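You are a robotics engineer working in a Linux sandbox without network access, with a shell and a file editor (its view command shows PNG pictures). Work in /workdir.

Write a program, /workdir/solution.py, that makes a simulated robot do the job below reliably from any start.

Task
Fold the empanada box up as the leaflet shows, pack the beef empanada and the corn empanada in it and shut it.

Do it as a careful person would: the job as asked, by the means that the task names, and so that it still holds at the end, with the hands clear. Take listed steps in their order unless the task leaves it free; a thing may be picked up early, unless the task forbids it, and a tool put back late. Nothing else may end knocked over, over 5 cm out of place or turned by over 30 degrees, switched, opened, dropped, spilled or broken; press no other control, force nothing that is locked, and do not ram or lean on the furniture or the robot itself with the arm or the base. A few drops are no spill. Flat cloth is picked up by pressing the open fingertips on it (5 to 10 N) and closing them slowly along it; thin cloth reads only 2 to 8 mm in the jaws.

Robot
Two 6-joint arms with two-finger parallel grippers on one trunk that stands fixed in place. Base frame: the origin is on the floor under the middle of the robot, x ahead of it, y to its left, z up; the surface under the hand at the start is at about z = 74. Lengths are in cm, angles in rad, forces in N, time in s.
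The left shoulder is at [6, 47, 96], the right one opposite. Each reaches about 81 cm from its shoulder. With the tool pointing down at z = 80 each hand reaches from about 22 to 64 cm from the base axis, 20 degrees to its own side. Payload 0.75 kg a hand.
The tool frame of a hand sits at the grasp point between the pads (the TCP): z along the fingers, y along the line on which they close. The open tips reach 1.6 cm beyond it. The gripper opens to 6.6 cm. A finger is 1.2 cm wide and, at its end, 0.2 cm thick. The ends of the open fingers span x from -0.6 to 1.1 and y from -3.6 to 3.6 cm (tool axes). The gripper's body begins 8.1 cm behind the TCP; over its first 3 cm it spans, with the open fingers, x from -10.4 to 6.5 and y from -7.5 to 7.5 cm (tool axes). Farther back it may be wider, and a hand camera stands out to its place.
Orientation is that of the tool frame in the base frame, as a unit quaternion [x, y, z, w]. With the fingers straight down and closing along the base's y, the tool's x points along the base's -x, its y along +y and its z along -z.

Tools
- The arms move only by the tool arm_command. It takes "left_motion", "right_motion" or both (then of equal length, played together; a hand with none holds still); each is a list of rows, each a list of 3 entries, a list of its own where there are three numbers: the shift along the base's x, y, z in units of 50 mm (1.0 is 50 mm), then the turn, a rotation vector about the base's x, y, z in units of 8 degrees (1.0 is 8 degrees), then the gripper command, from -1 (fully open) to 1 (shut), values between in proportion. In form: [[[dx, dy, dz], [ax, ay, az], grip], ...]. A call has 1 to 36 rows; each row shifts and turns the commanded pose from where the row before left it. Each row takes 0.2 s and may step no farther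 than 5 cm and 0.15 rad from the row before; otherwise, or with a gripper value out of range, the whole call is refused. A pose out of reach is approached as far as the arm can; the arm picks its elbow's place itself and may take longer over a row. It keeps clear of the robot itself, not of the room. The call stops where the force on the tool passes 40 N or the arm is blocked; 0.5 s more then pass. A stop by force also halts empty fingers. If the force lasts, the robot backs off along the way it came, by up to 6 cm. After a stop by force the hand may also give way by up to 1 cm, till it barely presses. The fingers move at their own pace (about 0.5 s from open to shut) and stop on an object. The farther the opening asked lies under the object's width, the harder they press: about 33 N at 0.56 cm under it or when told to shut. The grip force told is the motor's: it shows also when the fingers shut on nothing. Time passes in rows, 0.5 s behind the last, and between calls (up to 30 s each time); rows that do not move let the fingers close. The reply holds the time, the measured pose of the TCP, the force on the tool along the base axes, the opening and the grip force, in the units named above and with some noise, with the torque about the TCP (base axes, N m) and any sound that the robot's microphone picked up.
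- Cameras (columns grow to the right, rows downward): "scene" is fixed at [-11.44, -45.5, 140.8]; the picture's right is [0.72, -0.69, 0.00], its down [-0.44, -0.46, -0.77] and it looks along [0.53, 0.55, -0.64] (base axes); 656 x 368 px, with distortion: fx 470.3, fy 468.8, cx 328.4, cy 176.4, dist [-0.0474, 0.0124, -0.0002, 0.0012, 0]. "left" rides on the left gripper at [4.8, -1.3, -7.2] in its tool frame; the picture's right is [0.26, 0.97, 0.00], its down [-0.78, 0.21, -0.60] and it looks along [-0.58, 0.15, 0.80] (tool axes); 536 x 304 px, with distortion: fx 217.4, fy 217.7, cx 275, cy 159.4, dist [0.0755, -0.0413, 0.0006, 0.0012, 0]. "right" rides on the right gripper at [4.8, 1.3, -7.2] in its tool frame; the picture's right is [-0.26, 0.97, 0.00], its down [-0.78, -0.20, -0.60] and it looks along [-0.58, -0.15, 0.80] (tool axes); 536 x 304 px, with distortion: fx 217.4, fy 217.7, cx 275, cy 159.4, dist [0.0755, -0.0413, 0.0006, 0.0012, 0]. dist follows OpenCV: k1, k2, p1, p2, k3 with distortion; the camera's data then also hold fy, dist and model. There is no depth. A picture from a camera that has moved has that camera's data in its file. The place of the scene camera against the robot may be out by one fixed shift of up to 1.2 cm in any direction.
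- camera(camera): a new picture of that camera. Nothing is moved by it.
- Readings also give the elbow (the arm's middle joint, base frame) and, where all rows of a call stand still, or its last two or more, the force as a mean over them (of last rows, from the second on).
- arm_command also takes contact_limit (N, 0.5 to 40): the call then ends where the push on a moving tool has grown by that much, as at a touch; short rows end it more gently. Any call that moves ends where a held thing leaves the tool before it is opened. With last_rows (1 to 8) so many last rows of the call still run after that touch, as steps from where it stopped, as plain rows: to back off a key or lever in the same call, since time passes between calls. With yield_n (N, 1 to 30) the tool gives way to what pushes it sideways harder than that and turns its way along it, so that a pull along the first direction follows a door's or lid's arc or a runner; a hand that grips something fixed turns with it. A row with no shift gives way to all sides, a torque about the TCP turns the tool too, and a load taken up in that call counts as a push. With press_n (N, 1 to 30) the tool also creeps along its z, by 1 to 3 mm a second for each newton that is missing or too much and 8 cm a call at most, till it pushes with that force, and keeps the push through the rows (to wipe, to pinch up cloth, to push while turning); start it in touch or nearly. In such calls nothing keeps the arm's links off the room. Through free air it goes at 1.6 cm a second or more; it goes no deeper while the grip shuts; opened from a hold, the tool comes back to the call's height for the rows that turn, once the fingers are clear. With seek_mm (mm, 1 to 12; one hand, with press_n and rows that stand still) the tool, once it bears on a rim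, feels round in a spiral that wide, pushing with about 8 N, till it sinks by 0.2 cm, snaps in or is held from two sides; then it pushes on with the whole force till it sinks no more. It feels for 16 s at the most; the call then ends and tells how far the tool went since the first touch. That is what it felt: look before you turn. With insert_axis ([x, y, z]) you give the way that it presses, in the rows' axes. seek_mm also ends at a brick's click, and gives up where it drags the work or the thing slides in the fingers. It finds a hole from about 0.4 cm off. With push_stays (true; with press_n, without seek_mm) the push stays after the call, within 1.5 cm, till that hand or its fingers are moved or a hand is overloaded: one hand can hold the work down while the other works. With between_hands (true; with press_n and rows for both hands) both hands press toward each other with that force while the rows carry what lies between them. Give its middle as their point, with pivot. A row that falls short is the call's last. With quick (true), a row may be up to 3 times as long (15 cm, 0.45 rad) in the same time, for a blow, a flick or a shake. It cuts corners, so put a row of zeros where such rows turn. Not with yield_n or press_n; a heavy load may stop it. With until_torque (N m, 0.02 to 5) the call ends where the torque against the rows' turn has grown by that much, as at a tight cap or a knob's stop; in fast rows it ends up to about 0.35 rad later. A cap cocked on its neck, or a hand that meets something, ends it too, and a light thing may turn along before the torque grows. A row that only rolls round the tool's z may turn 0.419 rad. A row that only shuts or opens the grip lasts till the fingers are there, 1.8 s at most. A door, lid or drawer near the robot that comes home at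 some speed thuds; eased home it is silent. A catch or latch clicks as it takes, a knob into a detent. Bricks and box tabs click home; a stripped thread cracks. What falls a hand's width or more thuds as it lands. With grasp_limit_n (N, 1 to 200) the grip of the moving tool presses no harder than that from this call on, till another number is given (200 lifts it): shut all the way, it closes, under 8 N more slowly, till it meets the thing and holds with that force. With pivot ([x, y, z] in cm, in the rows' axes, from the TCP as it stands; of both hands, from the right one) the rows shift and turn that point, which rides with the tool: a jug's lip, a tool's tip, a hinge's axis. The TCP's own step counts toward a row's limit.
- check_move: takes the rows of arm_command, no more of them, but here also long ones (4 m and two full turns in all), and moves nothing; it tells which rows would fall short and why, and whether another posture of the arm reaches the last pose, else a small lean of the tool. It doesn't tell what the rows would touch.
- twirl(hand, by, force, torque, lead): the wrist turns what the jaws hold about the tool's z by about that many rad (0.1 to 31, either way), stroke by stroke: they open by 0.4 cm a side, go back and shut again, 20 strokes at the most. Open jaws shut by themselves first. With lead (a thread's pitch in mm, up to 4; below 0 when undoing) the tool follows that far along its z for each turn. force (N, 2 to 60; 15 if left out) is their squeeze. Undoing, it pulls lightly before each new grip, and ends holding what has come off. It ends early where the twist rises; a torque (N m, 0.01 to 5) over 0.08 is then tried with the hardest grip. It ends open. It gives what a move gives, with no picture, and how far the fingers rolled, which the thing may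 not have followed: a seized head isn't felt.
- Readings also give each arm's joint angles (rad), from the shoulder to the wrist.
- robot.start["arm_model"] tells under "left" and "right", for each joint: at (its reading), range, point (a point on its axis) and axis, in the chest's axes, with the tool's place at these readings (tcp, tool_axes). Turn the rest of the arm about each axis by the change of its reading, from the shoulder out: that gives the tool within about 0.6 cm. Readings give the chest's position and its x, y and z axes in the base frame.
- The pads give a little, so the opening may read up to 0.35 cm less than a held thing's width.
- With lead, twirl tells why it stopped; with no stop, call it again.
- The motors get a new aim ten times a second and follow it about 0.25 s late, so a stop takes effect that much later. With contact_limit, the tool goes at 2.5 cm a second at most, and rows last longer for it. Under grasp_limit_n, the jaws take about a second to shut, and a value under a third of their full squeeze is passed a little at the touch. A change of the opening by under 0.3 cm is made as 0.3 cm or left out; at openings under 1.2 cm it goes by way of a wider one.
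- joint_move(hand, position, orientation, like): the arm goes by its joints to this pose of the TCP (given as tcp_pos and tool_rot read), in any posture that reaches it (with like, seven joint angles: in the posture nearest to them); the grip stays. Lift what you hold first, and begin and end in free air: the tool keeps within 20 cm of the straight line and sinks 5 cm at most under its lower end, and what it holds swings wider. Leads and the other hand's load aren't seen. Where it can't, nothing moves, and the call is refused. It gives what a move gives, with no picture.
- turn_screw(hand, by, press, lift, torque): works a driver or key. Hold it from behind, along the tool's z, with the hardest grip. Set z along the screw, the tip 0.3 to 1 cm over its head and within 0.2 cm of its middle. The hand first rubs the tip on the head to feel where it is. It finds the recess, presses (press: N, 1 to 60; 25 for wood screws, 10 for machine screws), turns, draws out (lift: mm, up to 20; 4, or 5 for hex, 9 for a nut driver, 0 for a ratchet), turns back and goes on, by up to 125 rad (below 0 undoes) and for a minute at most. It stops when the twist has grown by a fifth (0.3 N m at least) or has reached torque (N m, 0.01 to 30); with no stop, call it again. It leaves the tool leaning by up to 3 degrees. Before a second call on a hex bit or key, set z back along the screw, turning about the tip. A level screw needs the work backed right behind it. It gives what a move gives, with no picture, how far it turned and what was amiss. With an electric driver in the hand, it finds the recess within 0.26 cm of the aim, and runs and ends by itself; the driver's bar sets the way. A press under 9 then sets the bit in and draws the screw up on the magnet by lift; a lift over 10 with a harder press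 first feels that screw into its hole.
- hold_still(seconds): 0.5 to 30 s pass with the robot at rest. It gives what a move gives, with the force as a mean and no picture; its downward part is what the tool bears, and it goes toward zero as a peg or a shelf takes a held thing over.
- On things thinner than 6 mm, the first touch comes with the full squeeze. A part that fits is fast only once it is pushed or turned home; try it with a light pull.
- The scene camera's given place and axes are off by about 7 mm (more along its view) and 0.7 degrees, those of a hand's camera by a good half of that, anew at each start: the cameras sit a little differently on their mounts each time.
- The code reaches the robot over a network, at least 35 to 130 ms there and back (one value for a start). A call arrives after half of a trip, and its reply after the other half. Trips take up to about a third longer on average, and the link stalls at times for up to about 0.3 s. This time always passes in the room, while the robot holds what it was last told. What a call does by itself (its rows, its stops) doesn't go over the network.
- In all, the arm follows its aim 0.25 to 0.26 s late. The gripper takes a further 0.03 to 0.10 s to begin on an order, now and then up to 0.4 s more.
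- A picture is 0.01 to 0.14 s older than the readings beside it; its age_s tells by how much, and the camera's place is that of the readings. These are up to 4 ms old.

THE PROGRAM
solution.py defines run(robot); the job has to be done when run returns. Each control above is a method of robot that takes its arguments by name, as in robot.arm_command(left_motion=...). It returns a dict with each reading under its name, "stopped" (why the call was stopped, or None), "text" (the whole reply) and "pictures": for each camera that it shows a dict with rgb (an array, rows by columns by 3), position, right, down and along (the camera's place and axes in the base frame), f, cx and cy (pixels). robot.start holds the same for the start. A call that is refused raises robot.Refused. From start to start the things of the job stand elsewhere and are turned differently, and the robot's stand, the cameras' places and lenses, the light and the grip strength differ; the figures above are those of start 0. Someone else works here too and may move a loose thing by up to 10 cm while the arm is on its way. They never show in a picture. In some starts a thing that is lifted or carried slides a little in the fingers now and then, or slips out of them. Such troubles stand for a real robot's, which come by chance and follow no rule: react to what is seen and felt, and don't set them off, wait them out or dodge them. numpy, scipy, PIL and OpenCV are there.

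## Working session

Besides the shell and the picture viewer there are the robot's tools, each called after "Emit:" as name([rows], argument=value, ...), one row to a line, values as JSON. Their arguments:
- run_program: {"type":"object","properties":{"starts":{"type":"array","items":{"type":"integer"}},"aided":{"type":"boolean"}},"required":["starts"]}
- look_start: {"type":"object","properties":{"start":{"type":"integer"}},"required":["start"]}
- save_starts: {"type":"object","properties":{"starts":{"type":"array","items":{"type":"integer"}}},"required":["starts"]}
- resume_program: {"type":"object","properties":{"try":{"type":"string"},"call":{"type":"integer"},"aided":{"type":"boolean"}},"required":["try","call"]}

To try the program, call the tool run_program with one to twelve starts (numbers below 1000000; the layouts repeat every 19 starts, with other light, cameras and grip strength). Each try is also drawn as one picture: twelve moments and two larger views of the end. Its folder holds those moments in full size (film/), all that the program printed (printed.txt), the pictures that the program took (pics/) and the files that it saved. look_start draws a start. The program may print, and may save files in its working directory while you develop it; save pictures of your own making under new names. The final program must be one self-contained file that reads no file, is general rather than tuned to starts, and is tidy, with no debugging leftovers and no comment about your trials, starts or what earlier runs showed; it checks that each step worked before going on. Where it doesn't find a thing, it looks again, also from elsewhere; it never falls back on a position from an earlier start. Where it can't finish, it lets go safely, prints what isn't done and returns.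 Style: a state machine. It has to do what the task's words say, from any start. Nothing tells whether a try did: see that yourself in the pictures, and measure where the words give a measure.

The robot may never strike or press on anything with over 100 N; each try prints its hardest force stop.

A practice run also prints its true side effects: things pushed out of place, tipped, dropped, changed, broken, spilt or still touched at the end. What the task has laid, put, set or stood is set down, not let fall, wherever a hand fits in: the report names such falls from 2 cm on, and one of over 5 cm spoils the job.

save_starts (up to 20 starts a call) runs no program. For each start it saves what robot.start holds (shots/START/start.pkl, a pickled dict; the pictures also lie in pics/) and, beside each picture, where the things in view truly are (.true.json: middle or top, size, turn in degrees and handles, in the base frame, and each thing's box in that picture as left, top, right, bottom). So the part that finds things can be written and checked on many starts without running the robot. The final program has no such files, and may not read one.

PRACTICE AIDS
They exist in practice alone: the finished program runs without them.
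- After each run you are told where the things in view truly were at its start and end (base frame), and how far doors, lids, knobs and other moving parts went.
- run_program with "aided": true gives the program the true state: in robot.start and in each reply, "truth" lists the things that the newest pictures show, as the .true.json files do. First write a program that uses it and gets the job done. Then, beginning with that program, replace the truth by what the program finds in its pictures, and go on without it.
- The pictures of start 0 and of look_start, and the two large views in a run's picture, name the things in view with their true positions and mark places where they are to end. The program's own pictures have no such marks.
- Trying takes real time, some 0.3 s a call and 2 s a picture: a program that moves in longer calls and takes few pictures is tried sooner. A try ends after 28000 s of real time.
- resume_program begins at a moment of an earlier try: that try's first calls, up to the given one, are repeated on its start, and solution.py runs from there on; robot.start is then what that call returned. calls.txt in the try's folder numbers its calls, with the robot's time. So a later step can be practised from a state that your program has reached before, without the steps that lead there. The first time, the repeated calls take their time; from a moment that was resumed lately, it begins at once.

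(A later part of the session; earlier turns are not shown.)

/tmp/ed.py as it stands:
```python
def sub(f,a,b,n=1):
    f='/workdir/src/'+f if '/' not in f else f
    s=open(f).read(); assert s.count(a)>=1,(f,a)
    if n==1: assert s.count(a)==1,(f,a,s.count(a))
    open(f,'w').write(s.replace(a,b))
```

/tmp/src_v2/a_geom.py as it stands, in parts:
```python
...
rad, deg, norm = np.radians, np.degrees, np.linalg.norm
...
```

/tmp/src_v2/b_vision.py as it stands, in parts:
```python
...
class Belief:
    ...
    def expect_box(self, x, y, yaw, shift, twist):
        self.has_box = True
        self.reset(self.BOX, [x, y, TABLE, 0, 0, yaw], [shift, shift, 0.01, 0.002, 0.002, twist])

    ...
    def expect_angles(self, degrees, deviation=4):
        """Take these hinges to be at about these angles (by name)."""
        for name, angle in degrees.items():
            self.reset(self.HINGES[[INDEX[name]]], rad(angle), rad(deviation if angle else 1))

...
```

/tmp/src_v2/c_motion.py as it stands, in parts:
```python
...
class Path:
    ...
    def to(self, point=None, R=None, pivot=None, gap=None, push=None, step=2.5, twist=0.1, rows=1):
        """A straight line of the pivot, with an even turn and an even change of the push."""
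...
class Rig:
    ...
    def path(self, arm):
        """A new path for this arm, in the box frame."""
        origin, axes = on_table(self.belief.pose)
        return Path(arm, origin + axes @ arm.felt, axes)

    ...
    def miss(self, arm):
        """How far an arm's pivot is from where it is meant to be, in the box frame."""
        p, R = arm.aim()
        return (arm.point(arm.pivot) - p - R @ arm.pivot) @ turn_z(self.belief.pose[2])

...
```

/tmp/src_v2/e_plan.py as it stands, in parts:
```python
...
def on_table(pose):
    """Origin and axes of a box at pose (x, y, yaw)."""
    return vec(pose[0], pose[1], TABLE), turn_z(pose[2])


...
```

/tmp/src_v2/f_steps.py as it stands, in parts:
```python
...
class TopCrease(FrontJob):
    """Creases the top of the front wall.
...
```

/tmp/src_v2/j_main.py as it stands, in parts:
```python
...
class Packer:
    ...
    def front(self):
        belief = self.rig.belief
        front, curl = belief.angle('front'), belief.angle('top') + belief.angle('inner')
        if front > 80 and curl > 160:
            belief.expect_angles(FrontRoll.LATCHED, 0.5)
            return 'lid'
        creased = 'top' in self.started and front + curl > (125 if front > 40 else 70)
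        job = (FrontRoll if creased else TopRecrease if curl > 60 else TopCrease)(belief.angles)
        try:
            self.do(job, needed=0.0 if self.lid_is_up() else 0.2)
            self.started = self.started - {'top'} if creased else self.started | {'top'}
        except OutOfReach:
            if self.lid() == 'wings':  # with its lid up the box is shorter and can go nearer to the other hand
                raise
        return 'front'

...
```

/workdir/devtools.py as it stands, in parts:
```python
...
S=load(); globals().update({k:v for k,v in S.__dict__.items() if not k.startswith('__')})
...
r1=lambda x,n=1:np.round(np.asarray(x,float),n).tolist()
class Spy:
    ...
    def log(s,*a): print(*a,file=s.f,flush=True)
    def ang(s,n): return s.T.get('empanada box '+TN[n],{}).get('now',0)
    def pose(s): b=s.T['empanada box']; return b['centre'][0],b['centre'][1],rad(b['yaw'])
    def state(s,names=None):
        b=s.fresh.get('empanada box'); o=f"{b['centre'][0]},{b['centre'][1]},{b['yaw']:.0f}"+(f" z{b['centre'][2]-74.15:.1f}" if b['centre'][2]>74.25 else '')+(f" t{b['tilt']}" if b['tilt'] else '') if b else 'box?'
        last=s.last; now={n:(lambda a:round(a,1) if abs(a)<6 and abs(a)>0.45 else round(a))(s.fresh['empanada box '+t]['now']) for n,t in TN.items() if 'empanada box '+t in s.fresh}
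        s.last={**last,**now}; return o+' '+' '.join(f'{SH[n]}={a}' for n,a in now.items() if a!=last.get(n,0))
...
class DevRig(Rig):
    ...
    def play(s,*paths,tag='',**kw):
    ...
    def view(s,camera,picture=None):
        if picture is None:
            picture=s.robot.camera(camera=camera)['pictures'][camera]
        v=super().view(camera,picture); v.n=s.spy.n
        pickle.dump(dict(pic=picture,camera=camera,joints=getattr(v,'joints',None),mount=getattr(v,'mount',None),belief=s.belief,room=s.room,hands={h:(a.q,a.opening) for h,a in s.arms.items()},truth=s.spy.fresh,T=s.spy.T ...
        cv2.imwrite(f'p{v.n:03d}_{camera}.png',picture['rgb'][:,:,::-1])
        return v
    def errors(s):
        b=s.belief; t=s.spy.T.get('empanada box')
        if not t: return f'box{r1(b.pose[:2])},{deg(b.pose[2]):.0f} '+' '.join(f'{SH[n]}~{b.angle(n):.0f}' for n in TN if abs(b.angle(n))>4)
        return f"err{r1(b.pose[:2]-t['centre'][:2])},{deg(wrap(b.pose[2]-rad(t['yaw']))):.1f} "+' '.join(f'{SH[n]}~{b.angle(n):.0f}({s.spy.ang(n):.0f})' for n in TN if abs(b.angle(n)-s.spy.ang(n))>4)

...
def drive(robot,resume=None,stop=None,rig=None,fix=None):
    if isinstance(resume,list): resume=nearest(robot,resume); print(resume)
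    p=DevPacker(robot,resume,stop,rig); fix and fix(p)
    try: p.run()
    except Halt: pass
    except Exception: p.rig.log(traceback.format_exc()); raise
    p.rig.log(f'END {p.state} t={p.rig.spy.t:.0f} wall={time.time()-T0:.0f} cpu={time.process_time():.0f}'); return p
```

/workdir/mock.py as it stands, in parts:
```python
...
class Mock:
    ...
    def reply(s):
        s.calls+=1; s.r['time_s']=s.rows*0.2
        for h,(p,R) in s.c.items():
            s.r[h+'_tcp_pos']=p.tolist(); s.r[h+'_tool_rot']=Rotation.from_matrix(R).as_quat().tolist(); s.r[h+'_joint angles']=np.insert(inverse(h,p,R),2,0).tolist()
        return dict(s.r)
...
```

View /workdir/v/a.png

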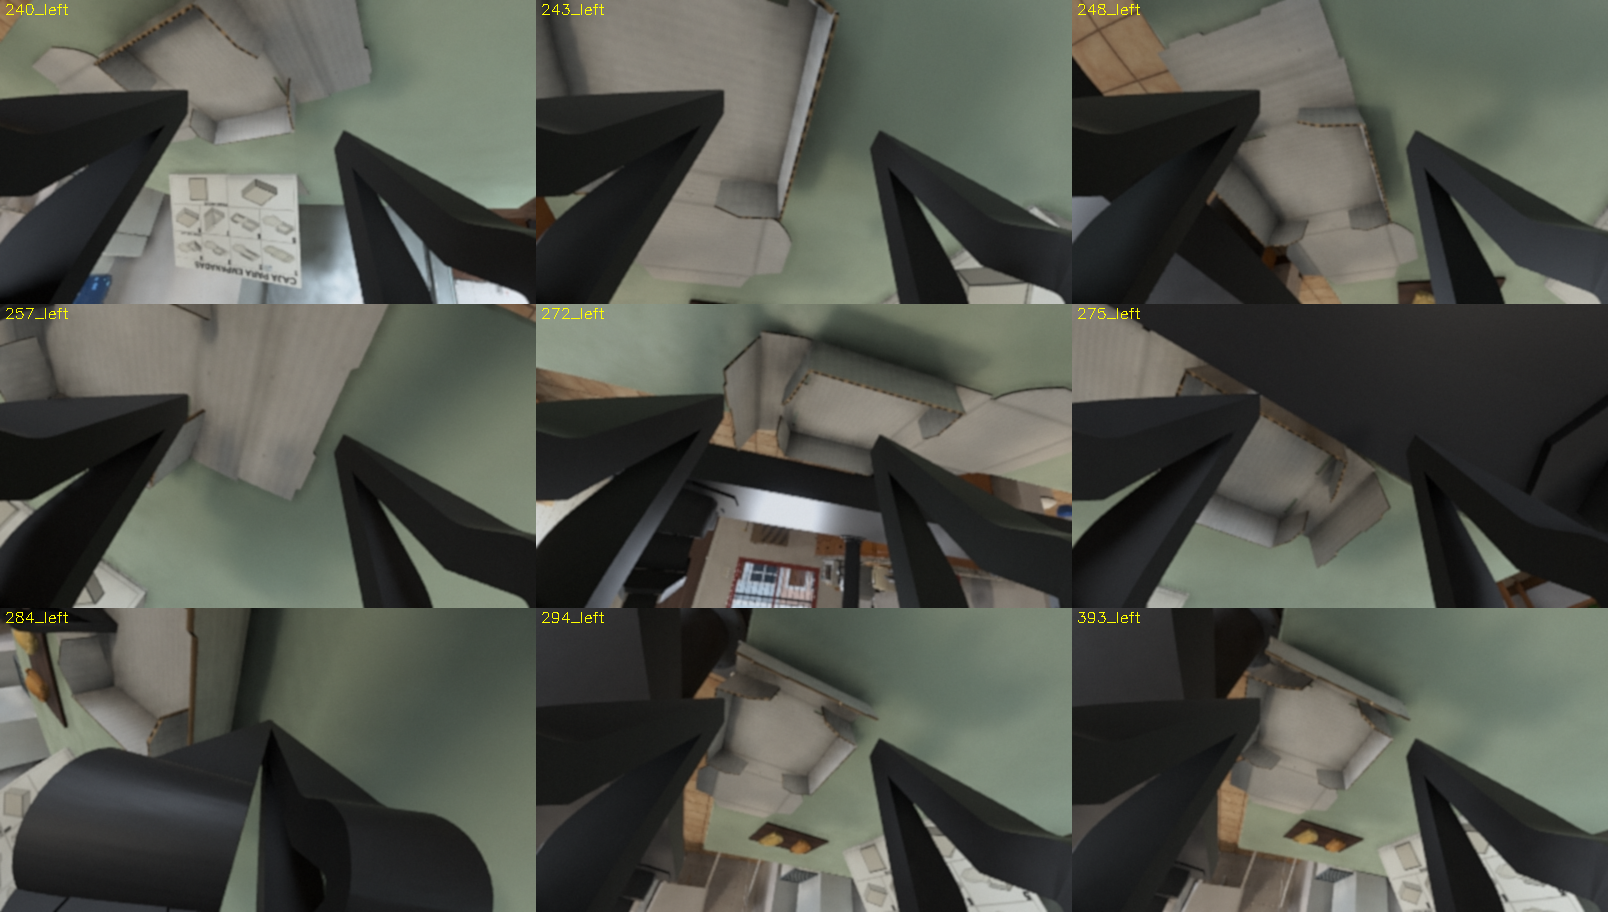

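```bash
cd /workdir; cat > solution.py <<'E'
import sys; sys.path.insert(0,'/workdir')
from devtools import *
def run(robot):
    D=S.TopCrease.deepen
    def deepen(self,rig,arm,way):
        try: D(self,rig,arm,way)
        except Trouble:
            rig.view(arm.hand); rig.view('scene'); rig.log('DEEPEN FAILED opening',arm.opening,'felt',r1(arm.felt,2),rig.errors()); raise
    S.TopCrease.deepen=deepen
    def fix(p):
        g=p.rig; g.view('scene'); g.log('START',g.spy.state())
        x,y,a=g.spy.pose(); g.belief.expect_box(x-0.4,y-0.2,a,0.8,0.04)
        g.belief.expect_angles({n:g.spy.ang(n) for n in ('front','top','inner')}); p.doubtful=['front','top','inner']
    drive(robot,resume=('080_start34',242),fix=fix,stop=lambda s:s.state!='front' or s.troubles['front']>=1)
E
cp solution.py dev34b.py
```

```text
(no output)
```

Emit:
resume_program(try="079_start34", call=234, aided=true)

```text
start 34: the program ran to its end; ended at 811 s after 24 calls; force stops 0; side effects: none; picture: runs/081_start34/film.png
truly, at the start (base frame, cm): empanada box middle [38.0, 11.0, 74.1], turned -9.0 degrees; beef empanada middle [51.8, -19.4, 76.1], turned -90.0 degrees; empanada box inside top [38.0, 11.1, 74.3], turned -9.0 degrees; corn empanada middle [41.9, -18.2, 76.1], turned -105.0 degrees; serving board middle [46.9, -18.8, 74.4], turned -97.0 degrees; empanada box left side middle [27.7, 12.7, 74.1], turned to 0.0 degrees (shut 90.0, open 0.0); empanada box front wall middle [36.4, 1.2, 74.1], turned to -0.0 degrees (shut 90.0, open 0.0); empanada box left front ear middle [26.1, 2.6, 74.1], turned to -0.0 degrees (shut 90.0, open 0.0); empanada box back wall middle [39.6, 20.8, 74.1], turned to -0.0 degrees (shut 90.0, open 0.0); empanada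 box wall top middle [36.0, -1.4, 74.1], turned to -0.0 degrees (shut 90.0, open 0.0); empanada box left back ear middle [29.3, 22.4, 74.1], turned to 0.0 degrees (shut 90.0, open 0.0); empanada box right side middle [48.3, 9.3, 74.1], turned to 0.0 degrees (shut 90.0, open 0.0); empanada box inner wall middle [35.5, -3.9, 74.1], turned to 0.0 degrees (shut 90.0, open 0.0); empanada box right front ear middle [46.6, -0.8, 74.1], turned to -0.0 degrees (shut 90.0, open 0.0); empanada box right back ear middle [49.8, 19.0, 74.1], turned to 0.0 degrees (shut 90.0, open 0.0); empanada box lid middle [41.1, 30.0, 74.1], turned to 0.0 degrees (shut 90.0, open 0.0)
truly, at the end (base frame, cm): empanada box middle [30.8, 22.2, 74.2], turned 179.0 degrees; beef empanada middle [51.8, -19.4, 76.1], turned -90.0 degrees; empanada box inside top [30.8, 22.1, 74.3], turned 179.0 degrees; corn empanada middle [41.9, -18.2, 76.1], turned -105.0 degrees; empanada box inner wall middle [31.1, 34.5, 79.1], turned to 1.5 degrees (shut 90.0, open 0.0); empanada box wall top middle [31.1, 34.0, 76.6], turned to 49.3 degrees (shut 90.0, open 0.0); empanada box right front ear middle [24.9, 30.6, 77.1], turned to 72.4 degrees (shut 90.0, open 0.0); empanada box front wall middle [31.1, 31.9, 75.2], turned to 27.5 degrees (shut 90.0, open 0.0); empanada box left front ear middle [37.1, 30.3, 77.0], turned to 72.3 degrees (shut 90.0, open 0.0); empanada box right side middle [22.1, 22.4, 76.3], turned to 74.0 degrees (shut 90.0, open 0.0); empanada box left side middle [39.6, 22.0, 76.3], turned to 75.2 degrees (shut 90.0, open 0.0); empanada box right back ear middle [24.3, 15.1, 77.0], turned to 89.8 degrees (shut 90.0, open 0.0); empanada box left back ear middle [36.9, 14.8, 77.0], turned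 to 89.6 degrees (shut 90.0, open 0.0); serving board middle [46.9, -18.8, 74.4], turned -97.0 degrees; empanada box back wall middle [30.6, 12.3, 74.2], turned to -0.0 degrees (shut 90.0, open 0.0); empanada box lid flap middle [30.2, -6.0, 74.2], turned to 0.3 degrees (shut 90.0, open 0.0)
truly, parts that move: empanada box left side turns from 90 (shut) to 0 (open) degrees: 0 at the start, 0 to 138 on the way, 75.2 at the end; empanada box front wall turns from 90 (shut) to 0 (open) degrees: -0 at the start, -0.1 to 62.6 on the way, 27.5 at the end; empanada box left front ear turns from 90 (shut) to 0 (open) degrees: -0 at the start, -4.9 to 122.2 on the way, 72.3 at the end; empanada box back wall turns from 90 (shut) to 0 (open) degrees: -0 at the start, -1.9 to 0.1 on the way, -0 at the end; empanada box wall top turns from 90 (shut) to 0 (open) degrees: -0 at the start, -0 to 91.6 on the way, 49.3 at the end; empanada box left back ear turns from 90 (shut) to 0 (open) degrees: 0 at the start, -5.4 to 149.9 on the way, 89.6 at the end; empanada box right side turns from 90 (shut) to 0 (open) degrees: 0 at the start, 0 to 134.2 on the way, 74 at the end; empanada box inner wall turns from 90 (shut) to 0 (open) degrees: 0 at the start, -7.9 to 15.1 on the way, 1.5 at the end
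front: the top of the wall is not in the fingers
```

```bash
cd /workdir; cut -c1-200 runs/081_start34/log.txt; echo; grep -h -B6 " deepen " runs/0[6-7]*/log.txt | grep -E "lift_edge .*T=" | sed 's/.*| //' | cut -c1-80 | head -60
```

```text
242 JUMP left [-0.473, 0.691, -0.93, 0.182, 0.734, -3.277]
243 JUMP right [0.005, -0.003, 0.006, -0.003, -0.001, 0.007]
START 30.7,22.1,179 F=14 T=47 I=5.4 S+=79 S-=80 Ef+=72 Ef-=72 Eb+=90 Eb-=90
== 245 front t=758 wall=774 cpu=1
  247 fit l ok 154/239 d[0.18, -0.24],0.1
  248 fit s ok 256/320 d[-0.04, -0.0],0.1
248 INSPECT err[-0.3, -0.4],0.2  | 30.7,22.1,179  cpu3
JOB TopCrease top 0.59 left (0, 0, 1, 38) hold ([0.0, 5.0], 40) at [30.4, 21.7],179 cpu0
  251 fit r ok 36/49 d[-0.11, 0.27],0.3
251 CHECK_BOX err[-0.4, -0.2],0.5  | 30.7,22.1,179 W-=0.5 cpu0
252 take_hold |r e[0.16,-0.08,0.08] 0.4 F[2,6,9] | 30.8,22.2,179 
253 take_hold |r e[0.25,0.12,0.04] 1.6 F[-2,-5,21] | 30.7,22.0,179 
254 take_hold |r e[0.27,0.13,0.03] 1.6 F[-2,-4,22] | 30.7,22.0,179 
  256 fit l ok 44/65 d[-0.01, 0.03],-0.1
256 CHECK_BOX err[-0.4, -0.0],0.3  | 30.7,22.0,179  cpu0
257 touch_down |l e[-0.08,-0.13,-0.02] 0.4 F[4,-1,5] | 30.7,22.0,179 
258 perform |l e[0.3,0.2,0.03] 0.3 F[-1,4,2] o0.2/23 | 30.7,22.0,179 F=10 T=46 I=9
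259 perform |l e[0.23,-0.2,-0.13] 0.7 F[2,-4,-3] o0.23/23 | 30.7,22.0,179 F=63 T=18 I=-8 S+=74 S-=75 Ef+=80 Ef-=80
260 deepen |l e[0.06,-0.46,-0.01] 0.6 F[1,-10,10] o1.95/21 | 30.7,22.0,179 F=26 T=90 I=2.1 Ef+=72 Ef-=72
DEEPEN FAILED opening 1.95 felt [0.0, 0.0, -0.02] err[-0.4, -0.0],0.3 F~14(26) T~47(90) S+~80(74) S-~83(75)
!! front: Trouble the top of the wall is not in the fingers @ front do run perform deepen deepen
263 let_go |l e[-0.01,-0.02,0.02] 0.3 F[0,0,-2] o3.94/0 | 30.7,22.0,179 F=28 T=49 I=1.5
264 let_go |r e[0.14,0.24,0.11] 0.3 F[3,6,-3] | 30.8,22.2,179 
== 266 front t=810 wall=842 cpu=4
END front t=810 wall=842 cpu=4

29.6,23.1,-179 F=23 T=12 I=10
35.7,18.9,177 T=15 I=48
30.9,21.1,-179 T=19 I=42
33.4,20.4,-177 F=22 T=14 I=12
34.4,19.6,166 F=32 T=11 I=9 S-=81
36.3,19.1,176 F=28 T=11 I=10
31.4,20.7,175 F=25 T=11 I=10
35.1,19.1,-179 F=23 T=13 I=11
32.7,19.7,-180 T=20 I=41
32.0,20.0,180 T=18 I=43
31.1,20.6,-176 T=16 I=44
32.4,20.8,179 T=19 I=41
33.0,18.6,169 F=29 T=11 I=10 S-=82
35.1,18.3,-179 F=24 T=12 I=11 S-=84
```

```bash
cd /workdir; python3 - <<'E'
import sys
sys.path.insert(0,'/tmp')
from ed import sub
sub('j_main.py',"""        job = (FrontRoll if creased else TopRecrease if curl > 60 else TopCrease)(belief.angles)
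""","""        kinked = curl > 30 and front + curl > 50
        job = (FrontRoll if creased else TopRecrease if kinked else TopCrease)(belief.angles)
""")
E
sed -i "s/s.troubles\['front'\]>=1/s.troubles['front']>=2/" solution.py
grep -h -B1 "JOB TopCrease top.* 38) \|JOB TopRecrease" runs/*/log.txt | cut -c1-160 | head -30
```

```text
== 392 front t=1250 wall=2 cpu=1
JOB TopCrease top 0.64 left (0, 0, 1, 38) hold ([-2.0, 5.0], 40) at [38.7, 17.1],169 cpu0
--
421 INSPECT err[-0.4, 0.6],-0.3 F~38(26) T~66(39) I~42(29) S+~82(75) | 38.1,17.5,169  cpu1
JOB TopCrease top 0.53 left (0, 0, 1, 38) hold ([-2.0, 5.0], 40) at [37.7, 18.1],169 cpu7
--
== 392 front t=1250 wall=2 cpu=1
JOB TopRecrease top 0.64 left (0, 0, 1, 38) hold ([-2.0, 5.0], 40) at [38.7, 17.1],169 cpu0
--
== 460 front t=1435 wall=343 cpu=15
JOB TopRecrease top 0.64 left (0, 0, 1, 38) hold ([-2.0, 5.0], 40) at [38.5, 17.0],170 cpu0
--
== 392 front t=1250 wall=1 cpu=1
JOB TopRecrease top 0.64 left (0, 0, 1, 38) hold ([-2.0, 5.0], 40) at [38.7, 17.1],169 cpu0
--
== 447 front t=1394 wall=2226 cpu=179
JOB TopRecrease top 0.17 left (0, 0, 1, 38) hold ([-2.0, 5.0], 31) at [33.4, 18.6],181 cpu6
--
458 INSPECT err[0.3, -0.6],-0.3 F~54(60) T~28(79) I~122(99) L~53(44) S+~77(64) S-~82(67) Ef+~72(119) Ef-~72(120) | 33.1,19.1,-179  cpu8
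JOB TopRecrease top 0.17 left (0, 0, 1, 38) hold ([-2.0, 5.0], 31) at [33.4, 18.5],181 cpu7
--
494 INSPECT err[0.3, -0.9],-0.1 F~26(38) T~57(65) I~54(74) L~53(44) S+~77(64) S-~82(67) Ef+~72(110) Ef-~72(112) | 33.2,19.2,-179  cpu7
JOB TopRecrease top 0.15 left (0, 0, 1, 38) hold ([0.0, 3.5], 31) at [33.5, 18.3],181 cpu8
--
508 INSPECT err[0.4, -1.1],-0.2 F~24(38) T~47(65) I~53(74) L~53(44) S+~77(64) S-~82(67) Ef+~72(110) Ef-~72(112) | 33.2,19.2,-179  cpu9
JOB TopRecrease top 0.15 left (0, 0, 1, 38) hold ([0.0, 3.5], 31) at [33.6, 18.1],181 cpu9
--
531 INSPECT err[0.3, -1.1],-0.2 F~23(39) T~43(61) I~53(69) L~53(44) S+~77(64) S-~82(68) Ef+~72(106) Ef-~72(107) Eb+~90(84) | 33.2,19.2,-179  cpu4
JOB TopRecrease top 0.17 left (0, 0, 1, 38) hold ([0.0, 5.0], 31) at [33.5, 18.1],181 cpu9
--
```

Emit:
resume_program(try="079_start34", call=234, aided=true)

```text
start 34: the program ran to its end; ended at 972 s after 84 calls; force stops 1, the hardest at 40 N; side effects: none; picture: runs/082_start34/film.png
truly, at the start (base frame, cm): empanada box middle [38.0, 11.0, 74.1], turned -9.0 degrees; beef empanada middle [51.8, -19.4, 76.1], turned -90.0 degrees; empanada box inside top [38.0, 11.1, 74.3], turned -9.0 degrees; corn empanada middle [41.9, -18.2, 76.1], turned -105.0 degrees; serving board middle [46.9, -18.8, 74.4], turned -97.0 degrees; empanada box left side middle [27.7, 12.7, 74.1], turned to 0.0 degrees (shut 90.0, open 0.0); empanada box front wall middle [36.4, 1.2, 74.1], turned to -0.0 degrees (shut 90.0, open 0.0); empanada box left front ear middle [26.1, 2.6, 74.1], turned to -0.0 degrees (shut 90.0, open 0.0); empanada box back wall middle [39.6, 20.8, 74.1], turned to -0.0 degrees (shut 90.0, open 0.0); empanada box wall top middle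 [36.0, -1.4, 74.1], turned to -0.0 degrees (shut 90.0, open 0.0); empanada box left back ear middle [29.3, 22.4, 74.1], turned to 0.0 degrees (shut 90.0, open 0.0); empanada box right side middle [48.3, 9.3, 74.1], turned to 0.0 degrees (shut 90.0, open 0.0); empanada box inner wall middle [35.5, -3.9, 74.1], turned to 0.0 degrees (shut 90.0, open 0.0); empanada box right front ear middle [46.6, -0.8, 74.1], turned to -0.0 degrees (shut 90.0, open 0.0); empanada box right back ear middle [49.8, 19.0, 74.1], turned to 0.0 degrees (shut 90.0, open 0.0); empanada box lid middle [41.1, 30.0, 74.1], turned to 0.0 degrees (shut 90.0, open 0.0)
truly, at the end (base frame, cm): empanada box middle [30.5, 22.3, 74.1], turned 180.0 degrees; beef empanada middle [51.8, -19.4, 76.1], turned -90.0 degrees; empanada box inside top [30.5, 22.1, 74.3], turned 180.0 degrees; corn empanada middle [41.9, -18.2, 76.1], turned -105.0 degrees; empanada box wall top middle [30.6, 29.6, 78.7], turned to 80.1 degrees (shut 90.0, open 0.0); empanada box inner wall middle [30.6, 29.3, 76.5], turned to 98.8 degrees (shut 90.0, open 0.0); empanada box front wall middle [30.6, 30.0, 76.4], turned to 89.4 degrees (shut 90.0, open 0.0); empanada box right side middle [22.3, 22.3, 76.4], turned to 88.8 degrees (shut 90.0, open 0.0); empanada box right back ear middle [24.9, 15.0, 76.4], turned to 89.7 degrees (shut 90.0, open 0.0); empanada box left side middle [38.7, 22.2, 76.4], turned to 88.8 degrees (shut 90.0, open 0.0); empanada box left back ear middle [36.2, 14.9, 76.4], turned to 89.6 degrees (shut 90.0, open 0.0); empanada box back wall middle [30.5, 12.4, 74.1], turned to 0.0 degrees (shut 90.0, open 0.0); empanada box lid middle [30.5, 3.0, 74.1], turned to -0.0 degrees (shut 90.0, open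 0.0); empanada box right lid wing middle [21.0, 2.7, 74.2], turned to 0.2 degrees (shut 90.0, open 0.0); serving board middle [46.9, -18.8, 74.4], turned -97.0 degrees; empanada box left lid wing middle [39.9, 2.6, 74.2], turned to 0.4 degrees (shut 90.0, open 0.0)
truly, parts that move: empanada box left side turns from 90 (shut) to 0 (open) degrees: 0 at the start, 0 to 90 on the way, 88.8 at the end; empanada box front wall turns from 90 (shut) to 0 (open) degrees: -0 at the start, -0 to 90.5 on the way, 89.4 at the end; empanada box left front ear turns from 90 (shut) to 0 (open) degrees: -0 at the start, -0 to 107.5 on the way, 89.6 at the end; empanada box back wall turns from 90 (shut) to 0 (open) degrees: -0 at the start, -0 to 3.2 on the way, 0 at the end; empanada box wall top turns from 90 (shut) to 0 (open) degrees: -0 at the start, -0 to 111.9 on the way, 80.1 at the end; empanada box left back ear turns from 90 (shut) to 0 (open) degrees: 0 at the start, 0 to 89.9 on the way, 89.6 at the end; empanada box right side turns from 90 (shut) to 0 (open) degrees: 0 at the start, 0 to 90 on the way, 88.8 at the end; empanada box inner wall turns from 90 (shut) to 0 (open) degrees: 0 at the start, 0 to 108 on the way, 98.8 at the end
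front: stopped in row 1 (right hand): the force on the tool passed its limit at 40 N (the readings are from after the stop); the commanded pose is now the measured one
```

```bash
cd /workdir; grep -v " fit " runs/082_start34/log.txt | cut -c1-190; sed -n '/def take_hold/,/^class \|^def /p' src/e_plan.py; grep -n "def run" -A32 src/e_plan.py
```

```text
242 JUMP left [-0.473, 0.691, -0.93, 0.182, 0.734, -3.277]
243 JUMP right [0.005, -0.003, 0.006, -0.003, -0.001, 0.007]
START 30.7,22.1,179 F=14 T=47 I=5.4 S+=79 S-=80 Ef+=72 Ef-=72 Eb+=90 Eb-=90
== 245 front t=758 wall=4 cpu=0
248 INSPECT err[-0.3, -0.5],0.2  | 30.7,22.1,179  cpu2
JOB TopRecrease top 0.59 left (0, 0, 1, 38) hold ([0.0, 5.0], 40) at [30.4, 21.6],179 cpu0
251 CHECK_BOX err[-0.4, -0.2],0.6  | 30.7,22.1,179 W-=0.5 cpu0
252 take_hold |r e[0.16,-0.04,0.07] 0.4 F[3,7,10] | 30.7,22.2,179 
253 take_hold |r e[0.24,0.09,0.05] 1.5 F[-6,-12,19] | 30.7,22.1,179 
254 take_hold |r e[0.22,0.06,0.02] 1.2 F[2,6,26] | 30.7,22.1,179 
256 CHECK_BOX err[-0.4, -0.0],0.5  | 30.7,22.1,179  cpu0
257 touch_down |l e[-0.07,-0.28,-0.04] 0.4 F[3,-0,5] | 30.7,22.1,179 
258 perform |l e[-0.02,0.45,-0.06] 0.4 F[2,1,1] o0.2/23 | 30.7,22.2,179 F=16 T=61 I=11
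259 perform |l e[0.1,0.32,-0.05] 0.2 F[-3,4,-2] o0.2/24 | 30.7,22.2,179 z0.2 t2 F=31 T=35 I=3.6 B=2.0 S+=75 S-=76
260 STOP at key 0 stopped in row 1 (right hand): the force on the tool passed its limit at 40 N (the readings are from after the stop); the commanded pose is now the measured one 30.7,22.2,1
260 deepen |l e[-0,-0,0] 0.0 F[-2,-0,-0] o4.49/0 | 30.7,22.2,179  stopped in row 1 (right hand): the force on the tool passed its limit at 40 N (the readings are from after the stop); the co
DEEPEN FAILED opening 4.49 felt [0.0, 0.0, -0.04] err[-0.4, -0.1],0.5 F~14(22) T~47(38) S+~80(75) S-~83(76)
!! front: Trouble stopped in row 1 (right hand): the force on the tool passed its limit at 40 N (the readings are from after the stop); the commanded pose is now the measured one @ front do 
263 let_go |l e[-0.1,-0.15,-0.09] 0.5 F[0,0,-3] | 30.7,22.2,179 
264 let_go |r e[-0.18,-0.15,-0.46] 0.3 F[2,7,-3] | 30.6,22.1,179 
265 JUMP left [-0.0, 0.008, -0.004, 0.002, 0.002, -0.01]
268 JUMP right [0.001, 0.002, 0.022, -0.009, -0.02, 0.002]
== 270 front t=813 wall=69 cpu=4
273 INSPECT err[-0.0, -0.7],0.1 F~18(22) T~45(38) S+~80(75) S-~83(76) | 30.6,22.1,179  cpu3
JOB TopRecrease top 0.58 left (0, 0, 1, 38) hold ([-2.0, 5.0], 40) at [30.6, 21.4],179 cpu0
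276 CHECK_BOX err[-0.4, -0.3],1.0 F~18(22) T~45(38) S+~80(75) | 30.6,22.1,179 S-=82 cpu0
277 take_hold |r e[0.08,-0.05,0.05] 0.2 F[4,7,10] | 30.7,22.1,179 
278 take_hold |r e[0.24,0.28,0.04] 1.9 F[-1,-3,20] | 30.5,21.8,179 
279 take_hold |r e[0.26,0.28,0.03] 1.9 F[-5,-10,24] | 30.5,21.7,179 
281 CHECK_BOX err[-0.3, -0.2],0.7 T~45(38) S+~80(75) | 30.5,21.7,179  cpu0
282 touch_down |l e[0.08,0.01,-0.02] 0.1 F[6,-2,11] | 30.5,21.7,179 
283 perform |l e[-0.03,0.47,0.02] 0.6 F[4,1,2] o0.2/23 | 30.5,21.7,179 T=57 I=10
284 perform |l e[0.11,0.34,-0.01] 0.5 F[-2,6,-1] o0.2/23 | 30.4,21.7,179 z0.4 t3 F=30 T=33 I=4.0 B=3.2 S+=73 S-=76
285 deepen |l e[-0.15,-0.28,-0.07] 0.2 F[2,-4,5] o0.23/23 | 30.4,21.6,179 F=32 T=41 I=0 B=0
286 deepen |l e[-0.24,-0.41,-0.09] 0.4 F[1,-7,5] o0.23/23 | 30.4,21.6,179 T=40 I=0.9
287 perform |l e[-0.24,-0.05,0.48] 0.3 F[1,-3,9] o0.23/23 | 30.4,21.6,179 F=6 T=110 I=9 Ef+=74 Ef-=73
288 wait 30.4,21.6,179 F=5.1 T=112 Ef+=75 Ef-=74
289 perform |l e[-0.02,0.11,-0.03] 0.0 F[0,1,-2] o3.04/0 | 30.4,21.6,179 F=15 T=66 I=4.7 Ef+=72 Ef-=72
291 run |r e[0.37,-0.07,0.1] 0.3 F[-3,-8,-4] | 30.4,22.2,180 
295 INSPECT err[-0.3, -0.2],-0.5 S+~80(73) S-~83(76) | 30.4,22.2,180  cpu3
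== 295 front t=899 wall=195 cpu=9
JOB FrontRoll front 0.64 left (0, 0, 1, 38) hold ([0.0, 5.0], 40) at [30.1, 22.0],180 cpu0
298 CHECK_BOX err[-0.5, -0.2],0.2 S+~80(73) S-~83(76) | 30.4,22.2,180  cpu0
299 take_hold |r e[0.47,-0.16,0.06] 0.6 F[3,4,8] | 30.5,22.3,180 
300 take_hold |r e[0.65,0.08,0.03] 1.8 F[-3,-4,20] | 30.3,22.1,180 
301 take_hold |r e[0.67,0.08,0.01] 1.9 F[-1,-6,26] | 30.3,22.0,180 
303 CHECK_BOX err[-0.4, 0.2],-0.3 S+~80(73) S-~83(76) | 30.3,22.0,180  cpu0
304 touch_down |l e[0.01,-0.21,-0.04] 0.5 F[3,-2,7] | 30.3,22.0,180 
305 perform |l e[0.05,0.06,0.32] 0.8 F[2,-6,0] | 30.3,22.0,180 F=81 T=58 S+=72 S-=74 Ef+=95 Ef-=94
306 roll |l e[0.21,0.42,0.26] 0.7 F[2,-1,2] o4.88/1 | 30.3,22.0,180 F=88 T=75 I=8 S+=83 S-=84 Ef+=111 Ef-=108
307 roll |l e[0.24,0.24,0.22] 0.6 F[-2,-2,1] o5.19/2 | 30.3,22.0,180 F=80 T=72 I=6 Ef+=92 Ef-=89
308 roll |l e[0.22,0.25,0.16] 0.6 F[1,-1,-0] o4.64/0 | 30.3,22.0,180 F=86 T=84 I=10 S+=87 S-=87 Ef+=99 Ef-=96
309 roll |l e[0.12,0.27,0.16] 0.4 F[-3,-2,1] o4.99/2 | 30.3,22.0,180 F=82 T=75 I=6 S+=85 S-=85 Ef+=88 Ef-=88
310 roll |l e[0.19,0.19,-0.01] 0.6 F[3,-2,4] o4.68/0 | 30.3,22.0,180 F=84 T=90 I=10 S+=89 S-=89 Ef+=90 Ef-=90
311 roll |l e[0.14,0.15,0.05] 0.5 F[2,-2,6] o4.41/1 | 30.3,22.0,180 T=92 I=21 S+=90 S-=90 Ef+=89 Ef-=89
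312 roll |l e[-0.02,0.21,0.01] 0.4 F[0,1,4] o2.89/0 | 30.3,22.0,180 F=88 T=98 I=53 Ef+=90 Ef-=90
313 perform |l e[-0.19,0.36,0.13] 0.7 F[3,-2,3] o3.35/6 | 30.3,22.0,180 T=97 I=49
314 perform |l e[-0.14,0.24,0.18] 0.8 F[-1,2,-7] o0.86/21 | 30.3,22.0,180 F=90 T=72 I=108 S+=88 S-=89
315 perform |l e[-0.15,0.25,0.16] 0.4 F[-4,4,-2] o0.9/22 | 30.3,22.0,180 
316 perform |l e[-0.19,0.2,0.1] 0.4 F[3,-4,3] o0.9/21 | 30.3,22.0,180 T=80 I=101 S+=89 heard: click, click
317 perform |l e[-0.1,-0.05,0.04] 0.5 F[-2,2,-3] o2.96/0 | 30.3,22.0,180 F=89 I=99
318 perform |l e[-0.04,0.2,0.03] 0.5 F[1,0,-3] | 30.3,22.0,180 
320 run |r e[0.2,-0.29,0.13] 0.7 F[-3,-7,-4] | 30.5,22.3,180 
321 JUMP right [0.001, -0.015, 0.013, -0.001, 0.002, 0.006]
326 INSPECT err[-0.4, -0.2],0.1 F~85(89) | 30.5,22.3,180  cpu1
== 326 front t=972 wall=295 cpu=11
== 326 lid t=972 wall=295 cpu=11
END lid t=972 wall=295 cpu=11
    def take_hold(self, rig, holder, hold):
        """Set the holding hand down, and trim its push till the force reads as it should."""
        self.press = -hold.force / 4 * UP
        path = rig.path(holder).to(hold.spot + hold.entry / 5, hold.R)
        rig.play(path.to(hold.spot, push=self.press, rows=4).to(rows=2))
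        for share in (0.8, 1.0) if hold.force else ():
            excess = holder.force @ path.axes - share * hold.force * UP
            self.press = self.press + np.clip(excess, -16, 16)
            rig.play(rig.path(holder).to(push=self.press, rows=2).to(rows=2))

    def run(self, rig, hand, way, hold):
        arm, holder, self.taken = rig.arms[hand], rig.arms[OTHER[hand]], hold
        park(rig, arm)
        rig.approach(holder, hold.spot + hold.entry, hold.R, hold.pivot, hold.gap)
        check_box(rig, holder, self.close_looks)
        self.take_hold(rig, holder, hold)
        rig.approach(arm, *self.hover(way))
        check_box(rig, arm, self.close_looks)
        self.perform(rig, arm, holder, way)
        rig.belief.expect_angles(self.outcome)
        park(rig, arm)
        rig.play(rig.path(holder).to(push=ZERO, rows=2).by(4 * UP))
142:    def run(self, rig, hand, way, hold):
143-        arm, holder, self.taken = rig.arms[hand], rig.arms[OTHER[hand]], hold
144-        park(rig, arm)
145-        rig.approach(holder, hold.spot + hold.entry, hold.R, hold.pivot, hold.gap)
146-        check_box(rig, holder, self.close_looks)
147-        self.take_hold(rig, holder, hold)
148-        rig.approach(arm, *self.hover(way))
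149-        check_box(rig, arm, self.close_looks)
150-        self.perform(rig, arm, holder, way)
151-        rig.belief.expect_angles(self.outcome)
152-        park(rig, arm)
153-        rig.play(rig.path(holder).to(push=ZERO, rows=2).by(4 * UP))
```

```bash
cd /workdir; cat > solution.py <<'E'
import sys; sys.path.insert(0,'/workdir')
from devtools import *
class R2(DevRig):
    def send(s,keys):
        d=super().send(keys); a=s.right
        if a.push.any() or d is not None:
            ax=on_table(s.belief.pose)[1]
            s.log('   holder',s.spy.n,'F',r1(a.force@ax),'|F|',r1(norm(a.force)),'push',r1(a.push@ax),'miss',r1(s.miss(a),2),'q',r1(a.q,4))
            if d is not None: s.log(s.reply['text'])
        return d
def run(robot):
    L=S.TopCrease.lead
    D=S.TopCrease.deepen
    def deepen(self,rig,arm,way):
        for k in range(2):
            rig.play(rig.path(arm).to(rows=1),tag='still')
        D(self,rig,arm,way); raise Halt
    S.TopCrease.deepen=deepen
    def fix(p):
        g=p.rig; g.view('scene'); g.log('START',g.spy.state())
        x,y,a=g.spy.pose(); g.belief.expect_box(x-0.4,y-0.2,a,0.8,0.04)
        g.belief.expect_angles({n:g.spy.ang(n) for n in ('front','top','inner')}); p.doubtful=['front','top','inner']
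    drive(robot,resume=('080_start34',242),fix=fix,rig=R2,stop=lambda s:s.state!='front' or s.troubles['front']>=1)
E
grep -h -B8 "STOP at key 0 stopped in row 1" runs/07[1-8]*/log.txt | grep -v " fit " | cut -c1-170 | head -40; grep -n "force" src/e_plan.py
```

```text
== 584 pack t=1812 wall=3268 cpu=226
  587 pastries [([33.2, -26.8], 77), ([42.5, -30.0], 63)] true [([32.7, -26.9, 76.1], 78.0), ([42.2, -30.1, 76.1], 63.0)]
JOB Pack empanada 1.00 right (22, 0, 1, -1, 1) hold None at [35.2, 9.0],-4 cpu0
588 JUMP right [0.002, -0.012, -0.001, -0.022, 0.012, 0.027]
  591 pastries [([33.3, -27.0], 78), ([42.0, -31.3], 71)] true [([32.7, -26.9, 76.1], 78.0), ([42.2, -30.1, 76.1], 63.0)]
592 take |r e[-0.1,0.04,0.12] 0.2 F[1,-1,2] | 34.9,9.3,-4 
594 take |r e[-0.06,0.11,0] 0.4 F[-0,0,2] | 34.9,9.3,-4 
595 take |r e[0.05,0.28,-0.07] 0.3 F[0,0,3] o3.36/2 | 34.9,9.3,-4 
596 STOP at key 0 stopped in row 1 (right hand): the held thing left the tool; the commanded pose is now the measured one 34.9,9.3,-4 
--
270 CHECK_BOX err[-0.0, -0.1],-0.8  | 35.1,18.4,-179  cpu0
271 touch_down |l e[0.27,0.06,-0.02] 0.6 F[5,-3,10] | 35.1,18.4,-179 
272 lift_edge |l e[0.44,0.24,0.01] 1.0 F[3,-19,7] |r e[0.33,-0.02,0.04] 0.8 F[0,10,27] | 35.1,18.4,-179 I=0.8
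273 feel_on |l e[0.44,0.12,0.01] 1.1 F[3,-19,6] | 35.1,18.4,-179 
274 lift_edge |l e[0.97,1.25,-0.26] 2.4 F[-1,-4,-4] | 35.1,18.3,-179 F=24 T=12 I=11 S-=84
275 take_edge |l e[0.14,0.14,0.02] 0.1 F[-1,-0,1] |r e[0.31,-0.02,0.02] 1.0 F[-0,-2,24] | 35.1,18.3,-179 F=8 T=0.8 I=0.9
276 take_edge |l e[0,0.29,0.14] 0.5 F[1,1,3] o0.24/24 | 35.1,18.3,-179 F=5.5 T=17 I=31
277 perform |l e[0.08,-0.2,-0.32] 0.5 F[-2,-3,-8] o0.21/24 | 35.1,18.3,-179 z0.1 t1 F=63 T=2.0 I=5.1 B=1.4 S+=76 S-=77 Ef+=81 Ef-=82
278 STOP at key 0 stopped in row 1 (right hand): the force on the tool passed its limit at 40 N (the readings are from after the stop); the commanded pose is now the meas
43:    force, entry = HOLD_FORCE, 3 * UP
133:        """Set the holding hand down, and trim its push till the force reads as it should."""
134:        self.press = -hold.force / 4 * UP
137:        for share in (0.8, 1.0) if hold.force else ():
138:            excess = holder.force @ path.axes - share * hold.force * UP
```

Emit:
resume_program(try="079_start34", call=234, aided=true)

```text
start 34: the program ran to its end; ended at 802 s after 20 calls; force stops 0; side effects: ebox is still touched; ebox roll is still touched; ebox inner is still touched; picture: runs/083_start34/film.png
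truly, at the start (base frame, cm): empanada box middle [38.0, 11.0, 74.1], turned -9.0 degrees; beef empanada middle [51.8, -19.4, 76.1], turned -90.0 degrees; empanada box inside top [38.0, 11.1, 74.3], turned -9.0 degrees; corn empanada middle [41.9, -18.2, 76.1], turned -105.0 degrees; serving board middle [46.9, -18.8, 74.4], turned -97.0 degrees; empanada box left side middle [27.7, 12.7, 74.1], turned to 0.0 degrees (shut 90.0, open 0.0); empanada box front wall middle [36.4, 1.2, 74.1], turned to -0.0 degrees (shut 90.0, open 0.0); empanada box left front ear middle [26.1, 2.6, 74.1], turned to -0.0 degrees (shut 90.0, open 0.0); empanada box back wall middle [39.6, 20.8, 74.1], turned to -0.0 degrees (shut 90.0, open 0.0); empanada box wall top middle [36.0, -1.4, 74.1], turned to -0.0 degrees (shut 90.0, open 0.0); empanada box left back ear middle [29.3, 22.4, 74.1], turned to 0.0 degrees (shut 90.0, open 0.0); empanada box right side middle [48.3, 9.3, 74.1], turned to 0.0 degrees (shut 90.0, open 0.0); empanada box inner wall middle [35.5, -3.9, 74.1], turned to 0.0 degrees (shut 90.0, open 0.0); empanada box right front ear middle [46.6, -0.8, 74.1], turned to -0.0 degrees (shut 90.0, open 0.0); empanada box right back ear middle [49.8, 19.0, 74.1], turned to 0.0 degrees (shut 90.0, open 0.0); empanada box lid middle [41.1, 30.0, 74.1], turned to 0.0 degrees (shut 90.0, open 0.0)
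truly, at the end (base frame, cm): empanada box middle [30.7, 22.1, 74.1], turned 179.0 degrees; beef empanada middle [51.8, -19.4, 76.1], turned -90.0 degrees; empanada box inside top [30.7, 22.0, 74.3], turned 179.0 degrees; corn empanada middle [41.9, -18.2, 76.1], turned -105.0 degrees; empanada box inner wall middle [30.8, 34.5, 79.3], turned to -0.0 degrees (shut 90.0, open 0.0); empanada box wall top middle [30.8, 33.7, 76.9], turned to 41.1 degrees (shut 90.0, open 0.0); empanada box back wall middle [30.6, 12.2, 74.2], turned to 0.3 degrees (shut 90.0, open 0.0); empanada box front wall middle [30.8, 31.7, 75.3], turned to 31.7 degrees (shut 90.0, open 0.0); empanada box right back ear middle [24.3, 14.9, 77.0], turned to 89.8 degrees (shut 90.0, open 0.0); empanada box left back ear middle [36.8, 14.7, 76.9], turned to 89.6 degrees (shut 90.0, open 0.0); empanada box left front ear middle [36.8, 30.3, 77.0], turned to 72.3 degrees (shut 90.0, open 0.0); empanada box right front ear middle [24.7, 30.4, 77.0], turned to 72.4 degrees (shut 90.0, open 0.0); empanada box right side middle [21.9, 22.2, 76.3], turned to 75.3 degrees (shut 90.0, open 0.0); empanada box left side middle [39.4, 22.1, 76.3], turned to 75.9 degrees (shut 90.0, open 0.0); empanada box lid middle [30.5, 2.8, 74.2], turned to -0.3 degrees (shut 90.0, open 0.0); empanada box right lid wing middle [21.0, 2.6, 74.2], turned to 0.2 degrees (shut 90.0, open 0.0)
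truly, parts that move: empanada box left side turns from 90 (shut) to 0 (open) degrees: 0 at the start, 0 to 80.2 on the way, 75.9 at the end; empanada box front wall turns from 90 (shut) to 0 (open) degrees: -0 at the start, -0 to 31.7 on the way, 31.7 at the end; empanada box left front ear turns from 90 (shut) to 0 (open) degrees: -0 at the start, -0 to 72.4 on the way, 72.3 at the end; empanada box back wall turns from 90 (shut) to 0 (open) degrees: -0 at the start, -0 to 1.8 on the way, 0.3 at the end; empanada box wall top turns from 90 (shut) to 0 (open) degrees: -0 at the start, -0 to 62.4 on the way, 41.1 at the end; empanada box left back ear turns from 90 (shut) to 0 (open) degrees: 0 at the start, 0 to 89.6 on the way, 89.6 at the end; empanada box right side turns from 90 (shut) to 0 (open) degrees: 0 at the start, 0 to 79.3 on the way, 75.3 at the end; empanada box inner wall turns from 90 (shut) to 0 (open) degrees: 0 at the start, 0 to 11.2 on the way, -0 at the end
```

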